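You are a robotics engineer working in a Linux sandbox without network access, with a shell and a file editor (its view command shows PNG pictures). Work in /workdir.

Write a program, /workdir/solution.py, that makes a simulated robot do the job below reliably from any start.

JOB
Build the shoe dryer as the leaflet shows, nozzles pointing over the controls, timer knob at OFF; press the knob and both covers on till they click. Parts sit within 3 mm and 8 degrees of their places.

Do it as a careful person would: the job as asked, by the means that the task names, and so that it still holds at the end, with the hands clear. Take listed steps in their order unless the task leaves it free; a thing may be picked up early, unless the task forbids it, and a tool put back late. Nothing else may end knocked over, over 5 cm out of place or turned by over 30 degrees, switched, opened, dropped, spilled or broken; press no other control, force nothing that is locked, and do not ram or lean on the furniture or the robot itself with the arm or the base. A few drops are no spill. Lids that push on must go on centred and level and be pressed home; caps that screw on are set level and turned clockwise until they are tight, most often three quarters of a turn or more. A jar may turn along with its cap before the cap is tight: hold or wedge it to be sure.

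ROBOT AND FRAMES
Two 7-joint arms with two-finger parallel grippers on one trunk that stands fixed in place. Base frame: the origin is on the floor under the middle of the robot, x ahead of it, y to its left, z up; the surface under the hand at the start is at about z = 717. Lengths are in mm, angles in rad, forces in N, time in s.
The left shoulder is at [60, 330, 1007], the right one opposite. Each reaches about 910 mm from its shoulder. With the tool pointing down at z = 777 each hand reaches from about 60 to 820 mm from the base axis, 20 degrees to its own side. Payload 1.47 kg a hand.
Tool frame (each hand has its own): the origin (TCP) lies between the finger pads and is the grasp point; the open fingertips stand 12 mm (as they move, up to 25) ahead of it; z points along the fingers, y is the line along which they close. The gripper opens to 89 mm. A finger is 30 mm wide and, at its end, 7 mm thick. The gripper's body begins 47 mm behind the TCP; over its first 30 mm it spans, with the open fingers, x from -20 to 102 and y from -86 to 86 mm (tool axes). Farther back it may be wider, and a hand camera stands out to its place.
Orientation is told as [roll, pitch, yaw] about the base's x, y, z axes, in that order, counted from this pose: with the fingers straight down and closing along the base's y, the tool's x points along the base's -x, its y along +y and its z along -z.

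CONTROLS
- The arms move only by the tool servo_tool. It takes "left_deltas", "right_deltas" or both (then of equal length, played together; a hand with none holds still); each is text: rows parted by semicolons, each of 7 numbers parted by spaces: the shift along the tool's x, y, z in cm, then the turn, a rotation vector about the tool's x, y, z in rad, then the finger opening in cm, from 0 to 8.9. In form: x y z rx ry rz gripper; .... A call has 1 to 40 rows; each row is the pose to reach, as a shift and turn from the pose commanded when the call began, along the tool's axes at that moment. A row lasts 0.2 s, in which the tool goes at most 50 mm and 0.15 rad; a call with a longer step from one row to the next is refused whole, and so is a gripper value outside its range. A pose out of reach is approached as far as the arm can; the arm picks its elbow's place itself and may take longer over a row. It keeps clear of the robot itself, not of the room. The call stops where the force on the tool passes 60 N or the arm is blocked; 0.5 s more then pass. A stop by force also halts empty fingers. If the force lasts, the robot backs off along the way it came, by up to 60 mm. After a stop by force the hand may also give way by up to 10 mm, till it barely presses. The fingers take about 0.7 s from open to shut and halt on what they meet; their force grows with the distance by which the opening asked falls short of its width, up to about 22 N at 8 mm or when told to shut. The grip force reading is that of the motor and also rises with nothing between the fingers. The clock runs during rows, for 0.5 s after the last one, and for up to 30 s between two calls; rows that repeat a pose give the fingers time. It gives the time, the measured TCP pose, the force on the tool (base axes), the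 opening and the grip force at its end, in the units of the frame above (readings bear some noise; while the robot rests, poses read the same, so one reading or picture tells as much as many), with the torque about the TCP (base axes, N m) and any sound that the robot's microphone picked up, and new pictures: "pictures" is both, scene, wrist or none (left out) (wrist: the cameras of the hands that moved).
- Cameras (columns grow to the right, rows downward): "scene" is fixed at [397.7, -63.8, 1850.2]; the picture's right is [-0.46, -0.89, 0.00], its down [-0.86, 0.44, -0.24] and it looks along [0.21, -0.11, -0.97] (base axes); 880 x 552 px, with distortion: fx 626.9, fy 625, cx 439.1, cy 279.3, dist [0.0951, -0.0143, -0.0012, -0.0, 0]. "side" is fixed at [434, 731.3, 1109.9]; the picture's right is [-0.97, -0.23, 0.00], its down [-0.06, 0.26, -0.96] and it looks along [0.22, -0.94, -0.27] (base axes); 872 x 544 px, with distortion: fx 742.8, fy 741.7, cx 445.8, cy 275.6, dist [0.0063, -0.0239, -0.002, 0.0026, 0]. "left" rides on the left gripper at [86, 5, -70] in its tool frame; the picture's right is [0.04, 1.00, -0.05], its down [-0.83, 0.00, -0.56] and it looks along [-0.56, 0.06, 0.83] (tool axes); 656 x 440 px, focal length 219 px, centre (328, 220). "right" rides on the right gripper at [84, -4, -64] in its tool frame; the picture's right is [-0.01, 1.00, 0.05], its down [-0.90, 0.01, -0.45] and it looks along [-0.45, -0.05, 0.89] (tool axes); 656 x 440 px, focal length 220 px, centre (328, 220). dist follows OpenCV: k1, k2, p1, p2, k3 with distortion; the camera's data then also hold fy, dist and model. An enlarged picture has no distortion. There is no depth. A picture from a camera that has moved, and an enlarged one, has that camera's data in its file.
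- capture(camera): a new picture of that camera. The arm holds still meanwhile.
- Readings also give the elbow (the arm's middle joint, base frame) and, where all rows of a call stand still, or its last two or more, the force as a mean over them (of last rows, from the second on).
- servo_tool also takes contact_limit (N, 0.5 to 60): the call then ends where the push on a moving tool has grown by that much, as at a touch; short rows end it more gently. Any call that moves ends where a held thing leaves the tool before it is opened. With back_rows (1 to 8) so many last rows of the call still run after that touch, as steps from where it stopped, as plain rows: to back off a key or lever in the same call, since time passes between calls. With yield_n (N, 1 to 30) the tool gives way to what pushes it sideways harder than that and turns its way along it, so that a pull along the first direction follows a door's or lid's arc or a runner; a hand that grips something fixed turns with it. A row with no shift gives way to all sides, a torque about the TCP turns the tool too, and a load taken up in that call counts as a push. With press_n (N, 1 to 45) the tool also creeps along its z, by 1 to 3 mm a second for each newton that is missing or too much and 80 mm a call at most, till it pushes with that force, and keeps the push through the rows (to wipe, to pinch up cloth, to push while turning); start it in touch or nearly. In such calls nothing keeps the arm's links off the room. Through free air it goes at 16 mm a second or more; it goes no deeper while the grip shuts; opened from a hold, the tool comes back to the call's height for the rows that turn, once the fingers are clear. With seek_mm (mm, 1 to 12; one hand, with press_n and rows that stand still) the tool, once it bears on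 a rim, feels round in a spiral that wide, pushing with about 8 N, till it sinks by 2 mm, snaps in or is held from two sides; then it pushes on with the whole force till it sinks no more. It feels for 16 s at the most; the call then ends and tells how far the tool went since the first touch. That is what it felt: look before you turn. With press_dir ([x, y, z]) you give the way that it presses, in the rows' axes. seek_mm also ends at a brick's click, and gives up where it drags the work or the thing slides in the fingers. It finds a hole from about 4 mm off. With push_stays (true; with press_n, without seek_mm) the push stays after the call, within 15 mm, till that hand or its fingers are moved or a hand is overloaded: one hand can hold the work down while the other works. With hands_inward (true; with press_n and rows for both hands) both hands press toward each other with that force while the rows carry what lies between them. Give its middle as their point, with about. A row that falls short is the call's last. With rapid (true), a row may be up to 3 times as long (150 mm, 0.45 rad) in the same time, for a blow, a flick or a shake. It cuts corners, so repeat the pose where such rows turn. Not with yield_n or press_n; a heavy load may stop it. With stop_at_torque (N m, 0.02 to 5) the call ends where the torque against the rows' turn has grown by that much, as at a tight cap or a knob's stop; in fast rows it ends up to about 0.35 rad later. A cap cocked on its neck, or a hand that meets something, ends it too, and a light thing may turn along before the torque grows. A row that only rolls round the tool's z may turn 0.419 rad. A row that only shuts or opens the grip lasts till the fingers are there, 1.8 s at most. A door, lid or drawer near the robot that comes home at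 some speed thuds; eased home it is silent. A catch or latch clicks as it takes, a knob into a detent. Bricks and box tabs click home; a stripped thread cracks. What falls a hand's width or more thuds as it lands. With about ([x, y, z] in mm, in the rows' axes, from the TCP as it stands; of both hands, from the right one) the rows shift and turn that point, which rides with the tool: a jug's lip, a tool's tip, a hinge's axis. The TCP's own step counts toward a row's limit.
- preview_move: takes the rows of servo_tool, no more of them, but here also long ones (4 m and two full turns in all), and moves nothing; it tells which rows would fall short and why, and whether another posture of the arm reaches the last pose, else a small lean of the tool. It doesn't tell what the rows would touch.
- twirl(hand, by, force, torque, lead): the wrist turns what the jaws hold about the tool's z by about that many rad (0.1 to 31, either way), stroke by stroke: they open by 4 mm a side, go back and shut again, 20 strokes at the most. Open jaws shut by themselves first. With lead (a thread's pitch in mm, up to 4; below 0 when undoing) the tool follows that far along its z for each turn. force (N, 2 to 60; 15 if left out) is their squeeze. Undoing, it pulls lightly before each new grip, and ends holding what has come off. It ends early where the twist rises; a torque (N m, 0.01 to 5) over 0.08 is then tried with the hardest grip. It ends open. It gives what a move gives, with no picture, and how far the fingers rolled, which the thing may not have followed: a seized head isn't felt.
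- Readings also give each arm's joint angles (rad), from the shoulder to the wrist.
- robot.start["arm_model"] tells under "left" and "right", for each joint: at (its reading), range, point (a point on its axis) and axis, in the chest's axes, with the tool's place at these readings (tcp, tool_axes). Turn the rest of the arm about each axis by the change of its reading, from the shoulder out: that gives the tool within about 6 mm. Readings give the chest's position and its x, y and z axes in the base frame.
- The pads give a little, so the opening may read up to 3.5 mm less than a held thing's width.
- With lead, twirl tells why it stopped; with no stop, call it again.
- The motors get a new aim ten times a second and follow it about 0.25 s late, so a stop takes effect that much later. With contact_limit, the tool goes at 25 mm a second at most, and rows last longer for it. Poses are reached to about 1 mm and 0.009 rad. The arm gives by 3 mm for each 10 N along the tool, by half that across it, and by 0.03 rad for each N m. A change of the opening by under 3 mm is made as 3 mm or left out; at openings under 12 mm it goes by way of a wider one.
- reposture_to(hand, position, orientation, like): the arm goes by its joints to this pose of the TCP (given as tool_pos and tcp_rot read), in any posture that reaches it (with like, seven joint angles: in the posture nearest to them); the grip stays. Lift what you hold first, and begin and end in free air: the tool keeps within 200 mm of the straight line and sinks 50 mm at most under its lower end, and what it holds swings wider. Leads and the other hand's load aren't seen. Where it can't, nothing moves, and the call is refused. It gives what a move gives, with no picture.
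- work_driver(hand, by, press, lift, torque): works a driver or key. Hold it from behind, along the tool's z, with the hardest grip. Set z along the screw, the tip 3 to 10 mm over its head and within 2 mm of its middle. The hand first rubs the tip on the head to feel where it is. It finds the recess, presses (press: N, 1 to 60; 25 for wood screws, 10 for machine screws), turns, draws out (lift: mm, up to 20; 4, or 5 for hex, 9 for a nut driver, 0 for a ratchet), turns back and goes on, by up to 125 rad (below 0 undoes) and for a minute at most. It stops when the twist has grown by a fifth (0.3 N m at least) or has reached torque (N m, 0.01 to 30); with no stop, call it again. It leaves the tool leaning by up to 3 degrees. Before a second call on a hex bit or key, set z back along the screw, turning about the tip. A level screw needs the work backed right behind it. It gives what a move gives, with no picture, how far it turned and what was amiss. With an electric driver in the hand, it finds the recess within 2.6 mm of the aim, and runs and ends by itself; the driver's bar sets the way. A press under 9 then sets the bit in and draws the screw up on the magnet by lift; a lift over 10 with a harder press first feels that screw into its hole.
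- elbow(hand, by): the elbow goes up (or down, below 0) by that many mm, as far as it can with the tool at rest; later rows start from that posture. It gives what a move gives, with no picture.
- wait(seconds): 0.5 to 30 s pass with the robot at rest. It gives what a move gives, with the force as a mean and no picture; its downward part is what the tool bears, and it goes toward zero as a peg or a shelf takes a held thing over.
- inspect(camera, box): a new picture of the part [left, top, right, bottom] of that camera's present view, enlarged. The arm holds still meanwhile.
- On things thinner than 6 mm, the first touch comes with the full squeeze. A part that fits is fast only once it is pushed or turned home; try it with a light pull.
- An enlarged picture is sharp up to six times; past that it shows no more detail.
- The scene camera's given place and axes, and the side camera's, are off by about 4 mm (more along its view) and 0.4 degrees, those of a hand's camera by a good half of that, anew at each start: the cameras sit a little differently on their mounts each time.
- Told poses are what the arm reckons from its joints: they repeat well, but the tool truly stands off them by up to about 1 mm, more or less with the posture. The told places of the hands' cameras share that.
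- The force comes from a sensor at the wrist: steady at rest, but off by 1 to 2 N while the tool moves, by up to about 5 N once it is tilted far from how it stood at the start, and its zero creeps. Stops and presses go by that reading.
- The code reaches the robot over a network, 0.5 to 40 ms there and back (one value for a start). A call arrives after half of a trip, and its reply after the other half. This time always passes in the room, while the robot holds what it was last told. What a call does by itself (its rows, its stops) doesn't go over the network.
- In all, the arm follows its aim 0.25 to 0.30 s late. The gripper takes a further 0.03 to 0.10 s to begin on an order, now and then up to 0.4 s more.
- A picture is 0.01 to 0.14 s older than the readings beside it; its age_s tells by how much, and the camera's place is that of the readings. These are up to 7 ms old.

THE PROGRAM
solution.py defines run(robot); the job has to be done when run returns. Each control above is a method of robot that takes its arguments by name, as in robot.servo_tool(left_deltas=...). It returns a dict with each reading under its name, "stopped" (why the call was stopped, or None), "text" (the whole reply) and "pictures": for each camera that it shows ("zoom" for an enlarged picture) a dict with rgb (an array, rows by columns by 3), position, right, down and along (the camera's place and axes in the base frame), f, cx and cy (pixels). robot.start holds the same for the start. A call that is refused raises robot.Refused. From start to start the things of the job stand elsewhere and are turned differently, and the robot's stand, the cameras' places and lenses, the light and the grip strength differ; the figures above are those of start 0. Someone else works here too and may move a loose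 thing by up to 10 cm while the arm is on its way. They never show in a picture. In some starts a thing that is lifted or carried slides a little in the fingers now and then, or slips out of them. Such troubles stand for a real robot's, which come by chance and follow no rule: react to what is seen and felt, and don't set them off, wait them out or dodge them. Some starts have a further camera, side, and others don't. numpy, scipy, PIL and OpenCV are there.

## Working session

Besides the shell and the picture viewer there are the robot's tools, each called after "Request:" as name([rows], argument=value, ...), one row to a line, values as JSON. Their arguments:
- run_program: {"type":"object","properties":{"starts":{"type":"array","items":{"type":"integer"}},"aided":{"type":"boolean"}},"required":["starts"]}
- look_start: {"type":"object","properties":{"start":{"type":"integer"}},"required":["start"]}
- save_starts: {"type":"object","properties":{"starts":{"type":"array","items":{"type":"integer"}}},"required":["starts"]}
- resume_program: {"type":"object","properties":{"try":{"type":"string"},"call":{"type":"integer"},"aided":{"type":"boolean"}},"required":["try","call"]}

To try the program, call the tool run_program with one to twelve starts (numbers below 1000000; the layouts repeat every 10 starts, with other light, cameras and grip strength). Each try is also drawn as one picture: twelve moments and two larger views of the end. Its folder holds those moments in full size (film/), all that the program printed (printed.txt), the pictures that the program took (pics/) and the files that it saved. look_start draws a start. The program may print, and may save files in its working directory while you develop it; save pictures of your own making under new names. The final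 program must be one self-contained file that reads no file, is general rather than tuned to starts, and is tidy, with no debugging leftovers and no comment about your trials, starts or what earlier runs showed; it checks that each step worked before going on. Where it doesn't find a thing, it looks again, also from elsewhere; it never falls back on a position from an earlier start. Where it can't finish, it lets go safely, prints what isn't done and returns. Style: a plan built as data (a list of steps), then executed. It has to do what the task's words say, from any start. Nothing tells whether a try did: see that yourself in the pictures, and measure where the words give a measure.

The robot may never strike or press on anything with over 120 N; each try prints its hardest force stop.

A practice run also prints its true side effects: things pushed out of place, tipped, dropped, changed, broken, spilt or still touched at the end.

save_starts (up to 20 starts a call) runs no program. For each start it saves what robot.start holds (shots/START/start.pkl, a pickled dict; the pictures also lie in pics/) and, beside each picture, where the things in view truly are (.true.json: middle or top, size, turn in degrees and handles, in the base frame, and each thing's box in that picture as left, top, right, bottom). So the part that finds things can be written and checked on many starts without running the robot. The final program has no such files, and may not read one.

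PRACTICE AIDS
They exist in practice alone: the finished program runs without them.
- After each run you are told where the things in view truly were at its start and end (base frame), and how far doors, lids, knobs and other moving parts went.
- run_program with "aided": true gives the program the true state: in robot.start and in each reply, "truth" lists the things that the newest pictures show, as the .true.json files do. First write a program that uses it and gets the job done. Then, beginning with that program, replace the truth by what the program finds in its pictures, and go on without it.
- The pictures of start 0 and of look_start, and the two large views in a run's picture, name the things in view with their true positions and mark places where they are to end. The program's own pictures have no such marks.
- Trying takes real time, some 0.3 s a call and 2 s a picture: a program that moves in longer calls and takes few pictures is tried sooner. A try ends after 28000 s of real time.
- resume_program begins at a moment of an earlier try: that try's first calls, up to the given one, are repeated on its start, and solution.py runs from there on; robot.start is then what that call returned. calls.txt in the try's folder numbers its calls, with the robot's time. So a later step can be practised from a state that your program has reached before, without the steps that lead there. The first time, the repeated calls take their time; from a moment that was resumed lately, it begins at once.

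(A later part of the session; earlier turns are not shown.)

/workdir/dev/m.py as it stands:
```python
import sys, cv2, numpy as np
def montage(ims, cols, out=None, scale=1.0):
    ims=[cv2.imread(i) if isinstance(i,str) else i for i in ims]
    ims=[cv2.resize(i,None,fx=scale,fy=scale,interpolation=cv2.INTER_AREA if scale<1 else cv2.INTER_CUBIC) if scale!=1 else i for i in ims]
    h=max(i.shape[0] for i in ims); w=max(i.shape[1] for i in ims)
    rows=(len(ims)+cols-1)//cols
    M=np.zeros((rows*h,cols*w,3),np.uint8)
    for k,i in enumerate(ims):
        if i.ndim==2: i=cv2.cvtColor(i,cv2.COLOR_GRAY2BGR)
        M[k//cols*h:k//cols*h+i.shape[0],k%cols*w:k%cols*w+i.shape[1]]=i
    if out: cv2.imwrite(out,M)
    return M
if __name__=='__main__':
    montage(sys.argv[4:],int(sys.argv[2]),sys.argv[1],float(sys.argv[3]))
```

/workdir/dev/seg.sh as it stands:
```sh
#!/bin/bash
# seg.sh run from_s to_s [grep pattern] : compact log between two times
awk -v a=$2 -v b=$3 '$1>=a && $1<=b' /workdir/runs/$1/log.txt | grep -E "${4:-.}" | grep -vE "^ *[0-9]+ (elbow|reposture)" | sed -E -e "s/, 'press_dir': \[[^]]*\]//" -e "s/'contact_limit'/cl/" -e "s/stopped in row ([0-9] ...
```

View /workdir/v/a.png

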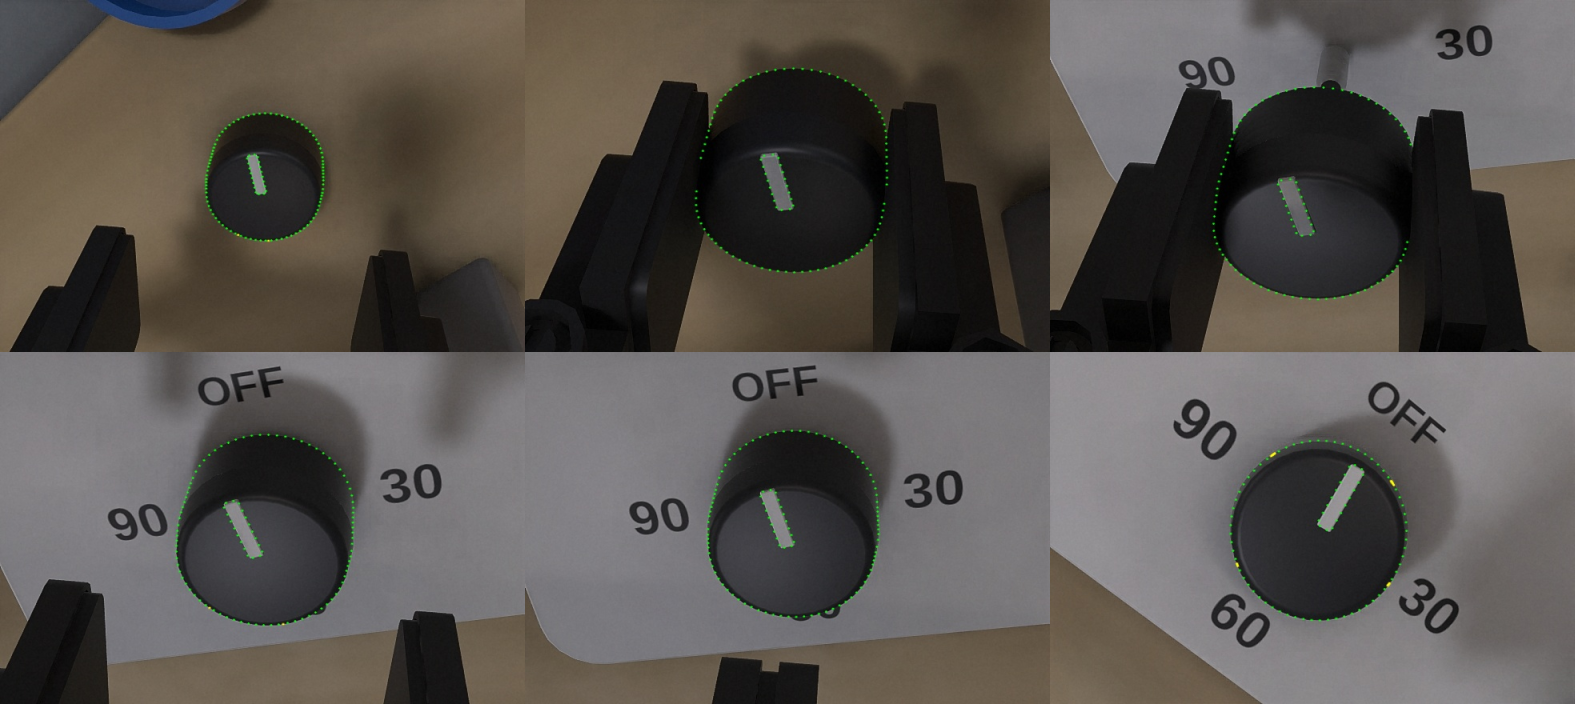

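```bash
cd /workdir; for r in runs/0{1,2}*; do [ -f $r/log.txt ] && { echo -n "$(basename $r): "; grep -h "misfit timer knob" $r/log.txt | sed -E 's/.*timer knob [0-9.]+ [0-9.]+ //; s/\] [0-9]+ .*/]/; s/ +/ /g' | tr '\n' '|'; echo; }; done | grep '\['
```

```text
012_start0: [ 0.1 -0.18 1.68] [-0.18 -0.11 0.94]|[-0.34 -0.07 1.76] [ 0.03 -0.6 -0.6 ]|[-0.31 0. 1.84] [-0.19 -0.53 -0.51]|[-0.3 -0.03 0.47] [-0.94 -0.12 0.06]|
012_start13: [-0.16 0.06 1.87] [-0.04 -0.14 0.05]|[-0.17 -0.06 0.52] [-0.32 -0.32 0.51]|
016_start11: [ 0.02 -0.14 1.89] [-0.39 -0.16 -0.37]|[-0.03 0.09 0.74] [-0.28 0.05 -1.39]|
016_start12: [-0.08 -0.31 2.29] [-0.14 -0.26 0.29]|[ 0.09 -0.18 1.33] [-0.12 -0.3 0.27]|
016_start15: [-0.01 -0.09 1.89] [-0.6 -0.09 1.16]|[-0.06 -0.08 0.66] [-0.18 -0.29 0.13]|
016_start19: [-0.11 -0.59 1.28] [-0.57 -0.66 -0.62]|[-0.27 -0.29 0.03] [-0.42 -0.33 -0.5 ]|
017_start22: [ 0.38 -0. 2.11] [ 0.01 -0.31 0.1 ]|[-0.01 -0. 0.66] [-0.36 -0.26 0.58]|
017_start24: [ 0.06 -0.05 1.72] [-0.11 -0. -0.1 ]|[-0.02 -0.08 0.63] [-0.1 0.09 0.41]|
017_start25: [-0.22 0.06 2.21] [ 0.01 0.11 -0.77]|[-0.02 -0.03 0.75] [-0.25 0.09 -0.52]|
017_start26: [ 0.05 -0.28 1.61] [-0.15 -0.04 -0.12]|[-0.2 -0.19 0.21] [-0.38 -0.14 -0.54]|
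017_start27: [0.42 0.02 2.24] [-0.37 -0.09 -0.07]|[0.19 0.07 0.95] [-0.11 0.08 -0.28]|
017_start28: [ 0.11 -0.26 2.41] [-0.07 -0.04 0.07]|[0.04 0.09 0.77] [-0.17 -0.14 -0.08]|
017_start29: [ 0.15 -0.13 1.61] [-0.09 0.12 0.72]|[-0.05 -0.14 0.26] [-0.36 -0.29 -0.04]|
021_start12: [ 0.26 -0.11 2.35] [ 0.02 -0.24 -0.42]|[0.05 0. 0.93] [-0.11 -0.11 0.11]|
021_start20: [-0.07 0. 1.97] [ 0.1 -0.6 -0.68]|[-0.21 -0.22 0.8 ] [-0.08 -0.09 0.05]|
021_start21: [ 0.17 -0.14 1.62] [-0.18 -0.23 -0.19]|[0.01 0.01 0.42] [ 0.03 -0.11 0.33]|
021_start23: [-1.08 0.87 0.46] [-3.43 1.04 0.17]|[-0.14 -0.01 0.73] [-1.01 0.05 0.62]|
021_start24: [ 0.17 -0.12 1.79] [0.04 0.06 0.17]|[ 0.56 -0.2 1.11] [ 0.02 0.22 -0.14]|
021_start37: [0.51 0.13 2.11] [-0.33 0.14 0.27]|[0.11 0.07 0.97] [-0.23 0.07 -0.22]|
021_start47: [0.41 0.18 1.86] [-0.08 0.15 0.35]|[0.02 0.1 0.75] [-0.27 0.11 0.27]|
022_start100: [ 0.13 -0.04 1.61] [-0.1 -0.25 1.23]|[0.25 0.05 1.47] [ 0.12 -0.13 0.04]|
022_start102: [0.31 0.03 2.25] [ 0.05 -0.3 -0.3 ]|[ 0.05 -0.01 0.88] [-0.03 -0.38 -0.23]|
022_start105: [ 0.28 -0.02 2.25] [-0.26 0.03 0.66]|[ 0.12 -0.18 1.03] [-0.3 0.14 0.03]|
022_start107: [0.41 0.05 2.17] [-0.27 -0.26 8.47]|[ 0.16 -0.07 1. ] [-0.08 -0.02 8.72]|[-0.66 0.14 0.66] [-2.13 -0.74 8.55]|
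022_start20: [-0.01 -0.26 2.04] [ 0.02 -0.6 0.18]|[-0.16 -0.19 0.98] [-0.09 -0.13 0.76]|
022_start37: [0.49 0.14 2.21] [-0.38 0.09 0.12]|[0.19 0.04 0.91] [-0.41 0.08 -0.14]|
022_start47: [-0.01 -0.06 2. ] [-0.07 0.03 -0.29]|[0.1 0.04 0.89] [-0.33 0.1 -0.06]|
```

```bash
cd /workdir; dev/seg.sh 022_start102 541 800 . 230 | grep -vE "^ *[0-9]+ #[0-9]+ [lr] 6 at"
```

```text
 541 misfit drip cup 0.97 570.54 [-0.08 0.06 0.08] [-0.12 0.02 0. ] 64 
 541 FITTED drip cup False
 547 base 0.95 [ 0.38 -0.08 0. ] 0.02
 549 review drip cup True 0.95 353.51 [ 0.47 -0.04 0.01]
 550 ==== turn 7 call 389 done 7 missing ['peg', 'peg', 'peg']
 550 MOVE drip cup left cost 5.69 lean 36>40 w 51.74 open [68. 61.] tips [ -2.8 -10.4 11.9] from [ 591.5 -231. 718.8] yaw -2.4 tilt 13.3 to seat [819.6 7.4 764.8] yaw 100.0 tilt 0.0 short 0
 551 #390 l 5 at [371.5 196.6 958.8] err [-0.2 -0.3 0.2] 0.003 o 68.00 F [ 0.6 -0.7 -0.2] elb 17 
 555 #393 l 2 at [ 586.4 -201.1 784.3] err [0.1 1. 0.5] 0.005 o 68.00 F [ 0.5 -1.8 -0.1] elb 16 
 555 close drip cup 0.98 355.86 0.28 [0.82 0.1 0.29] [ 592.3 -230.9 719.1] yaw -3.2 tilt 14.0 67 
 555 MOVE drip cup left cost 5.69 lean 36>40 w 51.74 open [68. 61.] tips [ -2.8 -10.4 11.9] from [ 591.5 -231. 718.8] yaw -2.4 tilt 13.3 to seat [819.6 7.4 764.8] yaw 100.0 tilt 0.0 short 0
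 556 #395 l 2 at [ 586.7 -208.6 777.8] err [ 0.1 -0.1 1.5] 0.004 o 68.00 F [ 0.5 -2.2 0.4] elb 16 
 557 #396 l 11 {cl: 5} at [ 586.4 -228.3 747.3] err [-0. 0.3 1.1] 0.001 o 68.00 F [ 0.4 -2.1 0.3] elb 14 
 560 #397 l 1 at [ 586.4 -228.4 747.2] err [-0. 0.2 1. ] 0.001 o 50.00 F [ 0.1 -1.9 1.7] elb 14 
 562 #398 l 7 {cl: 20} at [ 586.4 -228.8 776.2] err [-0. -0.2 0. ] 0.002 o 50.00 F [ 0.5 -2. 0. ] elb 13 
 563 in hand drip cup 0.96 310.39 0.27 [ 0.21 -0.1 0.01] [-0.13 0.26 -0.34] 68 
 565 #400 l 5 at [ 608.3 -205.2 826. ] err [-1.1 -0.2 -0.4] 0.001 o 50.00 F [ 0.3 -2. -0.3] elb 3 
 566 #401 l 5 at [ 685.7 -126.5 827.8] err [-0.2 -0.2 0.5] 0.004 o 50.00 F [ 0.3 -0.6 0.3] elb 32 
 569 #403 l 4 at [747.2 -63.9 828.1] err [ 0.2 -0.5 0.1] 0.004 o 50.00 F [ 0. -0.2 0.1] elb 42 
 571 #405 l 3 at [793.3 -16. 828.8] err [0.4 0.2 0.3] 0.002 o 50.00 F [0.5 0.6 0.3] elb 47 
 575 #407 l 2 at [815.4 6.7 829.5] err [-0.5 -0.7 0.7] 0.004 o 41.90 F [0.4 0.9 0.7] elb 35 STOP2 the held thing left the tool
 575 TROUBLE the part slipped out of the fingers
 577 #409 l 5 at [685.4 86.9 875.2] err [-1.2 -0.6 -1.1] 0.003 o 30.10 F [-0.1 0.3 0.2] elb 12 
 578 #410 l 5 at [542.8 176.8 928.8] err [-0.6 -0.5 0.4] 0.001 o 30.10 F [ 0. 0.2 -0.2] elb 0 
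 580 #412 l 3 at [ 300.1 329.8 1016.9] err [ 0. -0.1 0. ] 0.005 o 30.10 F [ 0.6 -0.5 -0.6] elb 62 
 582 base 0.90 [ 0.38 -0.08 0. ] 0.03
 589 ==== turn 8 call 420 done 7 missing ['drip cup', 'peg', 'peg', 'peg']
 589 MOVE drip cup right cost 6.72 lean 39>40 w 51.74 open [68. 61.] tips [ -2.8 -10.4 11.9] from [637.3 -56.4 720.9] yaw 82.7 tilt 0.0 to seat [819.6 7.4 764.8] yaw 100.0 tilt 0.0 short 0
 592 #421 r 3 at [ 354.8 -279.4 975.2] err [-0.1 -0.4 -0.2] 0.004 o 68.00 F [-0.2 0. 0.1] elb 10 
 593 #422 r 3 at [ 420.5 -217.8 926.4] err [-0.2 -0.1 0.9] 0.003 o 68.00 F [-0.3 -0.1 0.2] elb 5 
 593 #423 r 2 at [ 464.9 -176.7 892. ] err [ 0.3 0.2 -0.3] 0.003 o 68.00 F [ 0.1 0.2 -0.2] elb 6 
 594 #424 r 2 at [ 509.1 -135.4 860. ] err [0.6 0.6 0.9] 0.005 o 68.00 F [-0.3 -0.1 -0.1] elb 4 
 595 #425 r 2 at [552.8 -94.9 826.7] err [0.5 0.2 0.8] 0.004 o 68.00 F [-0.1 0. 0.4] elb 13 
 595 #426 r 3 at [607. -43.7 784.9] err [-0.1 0.4 0.5] 0.003 o 68.00 F [-0.5 -0.2 0. ] elb 15 
 596 close drip cup 0.95 275.29 0.51 [ 0.13 0.3 -0.62] [637.4 -56.1 720.3] yaw 78.5 tilt 0.2 73 
 596 MOVE drip cup right cost 6.17 lean 39>40 w 51.74 open [68. 61.] tips [ -2.8 -10.4 11.9] from [637.4 -56.1 721. ] yaw 78.5 tilt 0.2 to seat [819.6 7.4 764.8] yaw 100.0 tilt 0.0 short 0
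 597 #428 r 2 at [613.9 -44.3 777.2] err [-0.3 0.1 0.4] 0.006 o 68.00 F [-0.2 0. 0. ] elb 16 
 598 #429 r 10 {cl: 5} at [634.5 -54.8 750. ] err [-0. -0.3 0.4] 0.004 o 68.00 F [-0.4 0. -0.1] elb 13 
 602 #430 r 1 at [634.5 -54.8 750. ] err [-0. -0.3 0.4] 0.004 o 50.80 F [-0.2 0. 0. ] elb 13 
 604 #431 r 7 {cl: 20} at [634.7 -54.4 780.3] err [0.2 0.1 0.7] 0.004 o 50.80 F [-0.3 -0.1 -0.3] elb 15 
 604 in hand drip cup 0.97 197.01 0.54 [ 0.4 -0.04 1.12] [-0.09 0.25 0.08] 74 
 606 #433 r 5 at [679.3 -38.7 830.4] err [-0.4 0.2 0.7] 0.003 o 50.80 F [-0.5 0. -0.1] elb 20 
 607 #434 r 3 at [770.2 -7.7 830.3] err [0. 0.1 0.4] 0.004 o 50.80 F [-0.5 0. -0.2] elb 24 
 614 #436 r 2 at [815.5 8.2 829.2] err [ 0.1 0.4 -0.8] 0.004 o 50.80 F [-0.4 -0.4 -0.4] elb 11 
 616 seat base 0.31 1134.22 0.25 [-3.05 3.87 2. ] [ 0.99 -0.25 2.16] 75
 616 TROUBLE the base is not where it was seen
 618 #439 r 2 at [769. 24.6 829.1] err [-0.4 -0.3 -0. ] 0.002 o 50.80 F [-0.4 -0.1 0.2] elb 10 
 619 #440 r 4 at [646.3 70. 827.3] err [-0.3 -0.5 0.5] 0.003 o 50.80 F [-0.6 -0.2 -0.3] elb 2 
 621 #441 r 5 at [600.4 87.6 775.8] err [-0.1 0.1 -0.2] 0.003 o 50.80 F [-0.3 -0.3 0. ] elb 3 
 622 in hand drip cup 0.97 199.94 0.49 [-0.1 0.43 0.02] [ 0.27 -1.83 -0.24] 76 
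 623 #443 r 4 at [601.3 87. 754.9] err [-0.2 0.2 -0.3] 0.004 o 50.80 F [-0.4 0. -0.1] elb 2 
 625 #444 r 5 {cl: 3} at [601.7 87. 750.1] err [0.2 0.2 0.2] 0.004 o 50.80 F [-0.5 -0.1 1.4] elb 3 
 626 #445 r 1 at [601.4 86.8 749.5] err [-0.1 0. -0.4] 0.004 o 59.60 F [-0.4 -0.3 0. ] elb 3 
 628 #447 r 3 at [530.4 23.2 821. ] err [-0.5 -0.5 -0.4] 0.004 o 29.50 F [-0.3 -0.1 0. ] elb 3 
 629 #448 r 3 at [479.8 -54.6 864.5] err [ 0.2 0.3 -0.3] 0.004 o 29.50 F [-0.4 -0.2 0. ] elb 2 
 630 #449 r 2 at [ 445.7 -107.4 894.2] err [ 0.3 -0.1 0.4] 0.003 o 29.50 F [-0.3 0. -0.1] elb 2 
 631 #450 r 2 at [ 411.9 -159.3 923.1] err [0.7 0.4 0.3] 0.005 o 29.50 F [-0.1 -0.1 0. ] elb 0 
 632 #451 r 3 at [ 360.5 -238.5 965.5] err [ 0.6 -0.1 -0.7] 0.003 o 29.50 F [-0.6 -0.2 0.1] elb 23 
 633 #452 r 3 at [ 309. -317.2 1010.3] err [ 0.4 -0.2 0.6] 0.002 o 29.50 F [-0.7 0. 0. ] elb 54 
 633 #453 r 1 at [ 300.6 -330. 1017.1] err [0.5 0.1 0.2] 0.005 o 29.50 F [-0.4 0. 0.1] elb 60 
 644 base 0.89 [25.81 12.98 0. ] 12.45
 653 review nozzle False 0.89 334.99 [0.1 0.13 0.02]
 653 review drip cup True 0.95 351.85 [-0.18 -0.17 0.01]
 653 review drip cup False 0.93 389.98 [-0.62 -0.28 0.01]
 653 review air filter True 0.00 0.00 [0. 0. 0.]
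 653 review fan wheel True 0.00 0.00 [0. 0. 0.]
 653 review intake cover True 0.98 847.82 [0.04 0.06 0.01]
 653 review cedar cover True 0.95 358.80 [ 0.16 -0.21 0.01]
 653 review cedar block True 0.00 0.00 [0. 0. 0.]
 653 review timer knob True 0.97 137.62 [0.06 0.18 0. ]
 655 found peg False 3 0.74 0.77 37.11 [746.6 171.1 720.9] yaw -80.1 tilt 0.0
 655 found peg False 2 0.61 0.61 38.71 [ 734.2 -257.1 720.9] yaw 9.7 tilt 0.0
 655 found peg False 2 0.51 0.61 39.80 [ 892. -159.5 720.9] yaw 9.9 tilt 0.0
 660 found peg True 2 0.61 0.61 38.71 [ 734.2 -257.1 720.9] yaw 9.5 tilt 0.0
 660 found peg True 2 0.61 0.61 38.71 [ 734.2 -257.1 720.9] yaw 9.7 tilt 0.0
 660 found peg True 2 0.51 0.61 39.80 [ 892. -159.5 720.9] yaw 9.9 tilt 0.0
 660 ==== turn 9 call 469 done 7 missing ['drip cup', 'peg', 'peg']
 662 MOVE drip cup left cost 11.42 lean 0>0 w 51.74 open [68. 68.] tips [0. 0. 5.] from [605. 87.3 719.9] yaw 99.9 tilt 0.1 to board [620.1 -1.6 720.9] yaw 9.9 tilt 0.0 short 0.00
 665 #470 l 5 at [406. 246.6 939.3] err [0.3 0.7 0.1] 0.002 o 68.00 F [ 0.4 -0.5 -0.3] elb 23 
 667 #472 l 7 at [570. 115.3 818. ] err [ 0.1 0.1 -0.2] 0.005 o 68.00 F [ 0.6 -0.7 -0.1] elb 6 
 668 #473 l 2 at [605. 87.2 791.8] err [-0.1 0. -0.5] 0.005 o 68.00 F [ 0.3 -0.6 -0.7] elb 4 
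 669 close drip cup 0.91 385.40 0.36 [-0. 0.01 1.34] [605. 87.3 721.3] yaw 103.8 tilt 0.2 78 
 669 MOVE drip cup left cost 10.53 lean 0>0 w 51.74 open [68. 68.] tips [0. 0. 2.] from [605. 87.3 721.3] yaw 103.8 tilt 0.2 to board [620.1 -1.6 720.9] yaw 9.9 tilt 0.0 short 0.00
 670 #475 l 2 at [604.8 87.4 780.5] err [-0.4 0. -0.1] 0.004 o 68.00 F [ 0.5 -0.7 0. ] elb 2 
 671 #476 l 10 {cl: 5} at [605.4 87.4 745.9] err [-0. 0.1 0.1] 0.002 o 68.00 F [ 0.3 -0.6 -0.1] elb 3 
 673 #477 l 1 at [605.5 87.4 745.9] err [0.1 0.1 0.1] 0.002 o 51.70 F [ 0.6 -0.5 0. ] elb 3 
 676 #478 l 7 {cl: 20} at [604.8 87.5 775.8] err [-0.6 0.2 0. ] 0.002 o 51.70 F [ 0.4 -0.5 -0.6] elb 2 
 676 in hand drip cup 0.89 360.43 0.31 [-0.29 -0.36 0.81] [0.29 0.11 0.01] 79 
 682 #483 l 2 at [619.7 -2.1 770.8] err [-0.2 -0.1 -0.3] 0.003 o 51.70 F [ 0.6 -0.5 -0.5] elb 16 
 682 in hand drip cup 0.90 360.72 0.32 [ 0.1 0.08 -0.16] [-0.08 0.15 0.03] 80 
 683 #485 l 4 at [619.6 -2.2 750.1] err [-0.6 -0.4 -0.1] 0.004 o 51.70 F [ 0.5 -0.4 -0.3] elb 16 
 685 #486 l 5 {cl: 3} at [619.8 -2.4 745.9] err [-0.4 -0.6 1.5] 0.004 o 51.70 F [-0.1 -0.3 2.5] elb 17 
 687 #487 l 1 at [619.9 -1.9 744.8] err [-0.3 -0.1 0.4] 0.004 o 67.70 F [ 0.2 -0.6 -0.1] elb 16 
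 691 #491 l 4 at [ 299.4 329.9 1017. ] err [-0.7 0. 0.1] 0.005 o 30.10 F [ 0.4 -0.7 -0.3] elb 27 
 692 base 0.89 [ 0. 0.01 -0. ] 0.02
 694 review drip cup False 0.94 388.09 [-0.71 0.05 0.01]
 694 ==== turn 10 call 495 done 7 missing ['drip cup', 'peg', 'peg']
 695 MOVE drip cup left cost 7.33 lean 49>50 w 51.74 open [68. 61.] tips [ 6.6 6.6 13.8] from [619.9 -2.1 720.9] yaw 9.8 tilt 0.1 to seat [853.3 13.4 764.8] yaw -92.5 tilt 0.0 short 0
 696 #496 l 2 at [324.5 298.5 997.1] err [-0.2 -0.9 0.1] 0.004 o 68.00 F [ 0.6 -0.5 -0.2] elb 15 
 696 #497 l 3 at [374.4 237.9 956.8] err [ 0.4 -0.4 -0.4] 0.003 o 68.00 F [ 0.4 -0.1 -0.4] elb 60 
 698 #499 l 3 at [424. 176.5 917.7] err [ 0.8 -0.7 0.3] 0.005 o 68.00 F [ 0.9 -0.2 0.5] elb 15 
 699 #501 l 3 at [472.6 115.9 877.3] err [ 0.1 -0.2 -0.3] 0.004 o 67.70 F [0.7 0.3 0.1] elb 1 
 701 #503 l 2 at [595.8 -36.3 778.9] err [0.2 0.3 0.8] 0.004 o 68.00 F [ 0.7 0.3 -0.2] elb 12 
 702 close drip cup 0.94 363.63 0.33 [-0.61 0.07 0.07] [619.3 -2. 721. ] yaw 9.7 tilt 0.1 82 
 702 MOVE drip cup left cost 7.33 lean 49>50 w 51.74 open [68. 61.] tips [ 6.6 6.6 13.8] from [619.9 -2.1 720.9] yaw 9.8 tilt 0.1 to seat [853.3 13.4 764.8] yaw -92.5 tilt 0.0 short 0
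 703 #505 l 2 at [599.6 -29.5 771.5] err [ 0.3 0.6 -0.2] 0.007 o 68.00 F [ 0.4 0.5 -0.3] elb 12 
 704 #506 l 10 {cl: 5} at [614.4 -8.5 749.1] err [-0.1 0.4 -0.3] 0.003 o 67.70 F [ 0.5 0.1 -0.4] elb 16 
 707 #507 l 1 at [614.3 -9.4 749.1] err [-0.2 -0.5 -0.3] 0.003 o 50.00 F [ 0.6 0.1 -0.2] elb 16 
 709 #508 l 7 {cl: 20} at [614.6 -8.9 779.5] err [0.1 0. 0.1] 0.003 o 50.00 F [ 0.5 0.4 -0.3] elb 15 
 709 in hand drip cup 0.96 330.64 0.22 [ 0.41 -0.55 0.5 ] [ 0.48 -0.15 -0.01] 83 
 714 #511 l 4 at [684.7 19. 829.4] err [ 0.3 -0.3 0. ] 0.005 o 50.00 F [0.2 0.4 0.5] elb 6 
 715 #512 l 2 at [715.1 22.4 829.1] err [ 0.1 0.1 -0.3] 0.002 o 50.00 F [0.2 0.2 0.7] elb 22 
 716 #513 l 1 at [730.4 24.6 829.4] err [0. 0.7 0. ] 0.003 o 50.00 F [0.4 0.5 0.8] elb 37 
 718 #515 l 1 at [745.4 24.5 829.4] err [-0.3 -0.9 0. ] 0.005 o 50.00 F [0.1 0. 0.9] elb 41 
 720 #517 l 1 at [761.3 27.2 829.3] err [ 0.3 0.3 -0.1] 0.003 o 50.00 F [0. 0.3 1. ] elb 59 
 723 #519 l 1 at [776. 27.8 829.7] err [-0.4 -0.6 0.3] 0.002 o 50.00 F [ 0.4 -0.5 1.2] elb 67 
 726 #521 l 3 at [814.9 32.4 829.4] err [0.2 0.1 0. ] 0.002 o 50.00 F [ 0.1 -1.2 1.1] elb 92 
 728 #523 l 2 at [847.3 19.4 828.2] err [ 0. -0. 0.1] 0.003 o 50.00 F [ 0.3 -1.3 1.4] elb 35 
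 731 seat base 0.88 1134.42 0.23 [0.17 0.31 0.57] [ 0.1 0.06 -0.04] 84
 732 in hand drip cup 0.97 661.27 0.16 [-0. 0.19 -0.11] [-0.07 0.23 -0.16] 85 
 734 #528 l 3 at [849.3 19.9 824.7] err [1.5 0.6 3.5] 0.007 o 50.00 F [ 1.3 -0.9 4.2] elb 16 
 737 #529 l 3 at [848.5 20. 824.1] err [2.4 1. 7. ] 0.014 o 50.00 F [ 2.4 -0.7 6.7] elb 17 
 740 #530 l 3 at [848.6 19.9 823.8] err [ 3.3 1.3 10.1] 0.024 o 50.00 F [ 2.3 -0.6 9. ] elb 17 
 744 #531 l 17 {cl: 6} at [849.4 19.6 823.9] err [ 4.1 1. 42.1] 0.034 o 50.00 F [ 0.8 -1.4 2.5] elb 18 STOP6 touch
 744 lowered 30.39 30.56
 746 #532 l 2 {cl: 25} at [849. 20. 826.] err [-0.4 0.4 -2.5] 0.004 o 50.00 F [ 0.2 -0.8 1.1] elb 17 
 747 seat base 0.91 1059.89 0.24 [0.37 0.02 0.63] [ 0.05 0.04 -0.07] 86
 747 in hand drip cup 0.97 664.56 0.16 [ 0.38 -0.08 0.11] [-0.12 -0.08 -0.12] 87 
 750 #536 l 3 at [847.6 19.1 821.4] err [-0.4 -0. -1.5] 0.008 o 50.00 F [ 0. -1.2 1.6] elb 17 
 755 #537 l 16 {cl: 6} at [848.4 19.7 804.5] err [ 0.4 0.6 11.2] 0.005 o 50.00 F [ 0.6 -0.9 2.9] elb 19 STOP14 touch
 755 lowered 28.10 11.25
 760 #538 l 8 {cl: 6} at [848.4 19.5 804.4] err [ 0. -0.2 12.7] 0.004 o 50.00 F [ 1.1 -2. 3.3] elb 18 STOP6 touch
 760 lowered 11.25 11.13
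 764 #539 l 6 {cl: 25} at [848. 19.3 827.3] err [-0.4 -0.2 -1.1] 0.013 o 50.00 F [ 0.5 -1.3 1.3] elb 18 
 765 seat base 0.89 1109.34 0.24 [-0.21 0.22 0.72] [0.11 0.05 0.04] 88
 765 in hand drip cup 0.96 664.50 0.16 [-0.47 0.16 -0.31] [ 0.06 -0.03 0.04] 89 
 766 #543 l 3 at [846.9 19.9 820.6] err [-0.9 0.3 -1.2] 0.007 o 50.00 F [ 0.3 -1.1 1.1] elb 19 
 767 #544 l 3 at [847.8 18.7 821. ] err [-0.6 -0.4 -0.9] 0.002 o 50.00 F [ 0.1 -1. 1.3] elb 18 
 769 #545 l 3 at [848.1 19.7 820.7] err [ 0.1 -0.1 -0.9] 0.010 o 50.00 F [ 0.2 -1.2 1.1] elb 17 
 775 #546 l 16 {cl: 6} at [848.2 19.6 804.4] err [ 0.2 -0.2 11.4] 0.004 o 50.00 F [ 0.4 -1.5 2.7] elb 18 STOP14 touch
 775 lowered 27.11 10.85
 779 #547 l 8 {cl: 6} at [849. 20.5 803.8] err [ 0.8 0.9 11.7] 0.007 o 50.00 F [ 1. -1.7 3.3] elb 18 STOP6 touch
 779 lowered 10.85 10.20
 782 #548 l 6 {cl: 25} at [847.6 20.2 827.9] err [-1.4 -0.3 -0.8] 0.000 o 50.00 F [ 0.3 -1.3 1.1] elb 19 
 782 TROUBLE the drip cup does not go into its seat
 785 #550 l 4 at [834.9 10.2 889.1] err [ 0.2 -0.3 0.1] 0.005 o 50.00 F [ 0.1 -1. 1.3] elb 3 
 786 #551 l 1 at [808.7 -3.6 887.9] err [ 2.5 5.8 -1.1] 0.005 o 50.00 F [0.4 1.1 1. ] elb 7 
 787 #552 l 1 at [776.6 -32.8 890. ] err [-1. -3.5 1. ] 0.004 o 50.00 F [0.3 0. 1.1] elb 33 
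 790 #554 l 1 at [750.8 -44.7 888.3] err [ 1.7 4.5 -0.7] 0.002 o 50.00 F [0.7 1.6 1.2] elb 66 
 792 #556 l 1 at [719.8 -70.7 889. ] err [-0.7 -1.6 0. ] 0.007 o 50.00 F [-0.5 -0.2 1.7] elb 85 
 795 #558 l 4 at [ 620.6 -138.5 889.5] err [0. 0.3 0.5] 0.003 o 50.00 F [0.4 0.5 1.2] elb 120 
 798 #560 l 5 at [ 620.5 -139.3 774.2] err [-0.1 -0.5 0.2] 0.005 o 50.00 F [0.4 0.9 1.2] elb 54 
 800 in hand drip cup 0.97 330.66 0.22 [-0.24 0.04 -0.05] [ 0.09 -0.05 0.17] 90 
```

```bash
cd /workdir; ls runs/022_start102/ov | sed -n 67,89p | tr '\n' ' '; python3 dev/m.py v/a.png 3 0.75 runs/022_start102/ov/0{69,70,71,75,77,84}_*.jpg
```

```text
067_close.jpg 068_hand.jpg 069_review.jpg 070_review.jpg 071_review.jpg 072_review.jpg 073_close.jpg 074_hand.jpg 075_seat.jpg 076_hand.jpg 077_review.jpg 078_close.jpg 079_hand.jpg 080_hand.jpg 081_review.jpg 082_close.jpg 083_hand.jpg 084_seat.jpg 085_hand.jpg 086_seat.jpg 087_hand.jpg 088_seat.jpg 089_hand.jpg 
```

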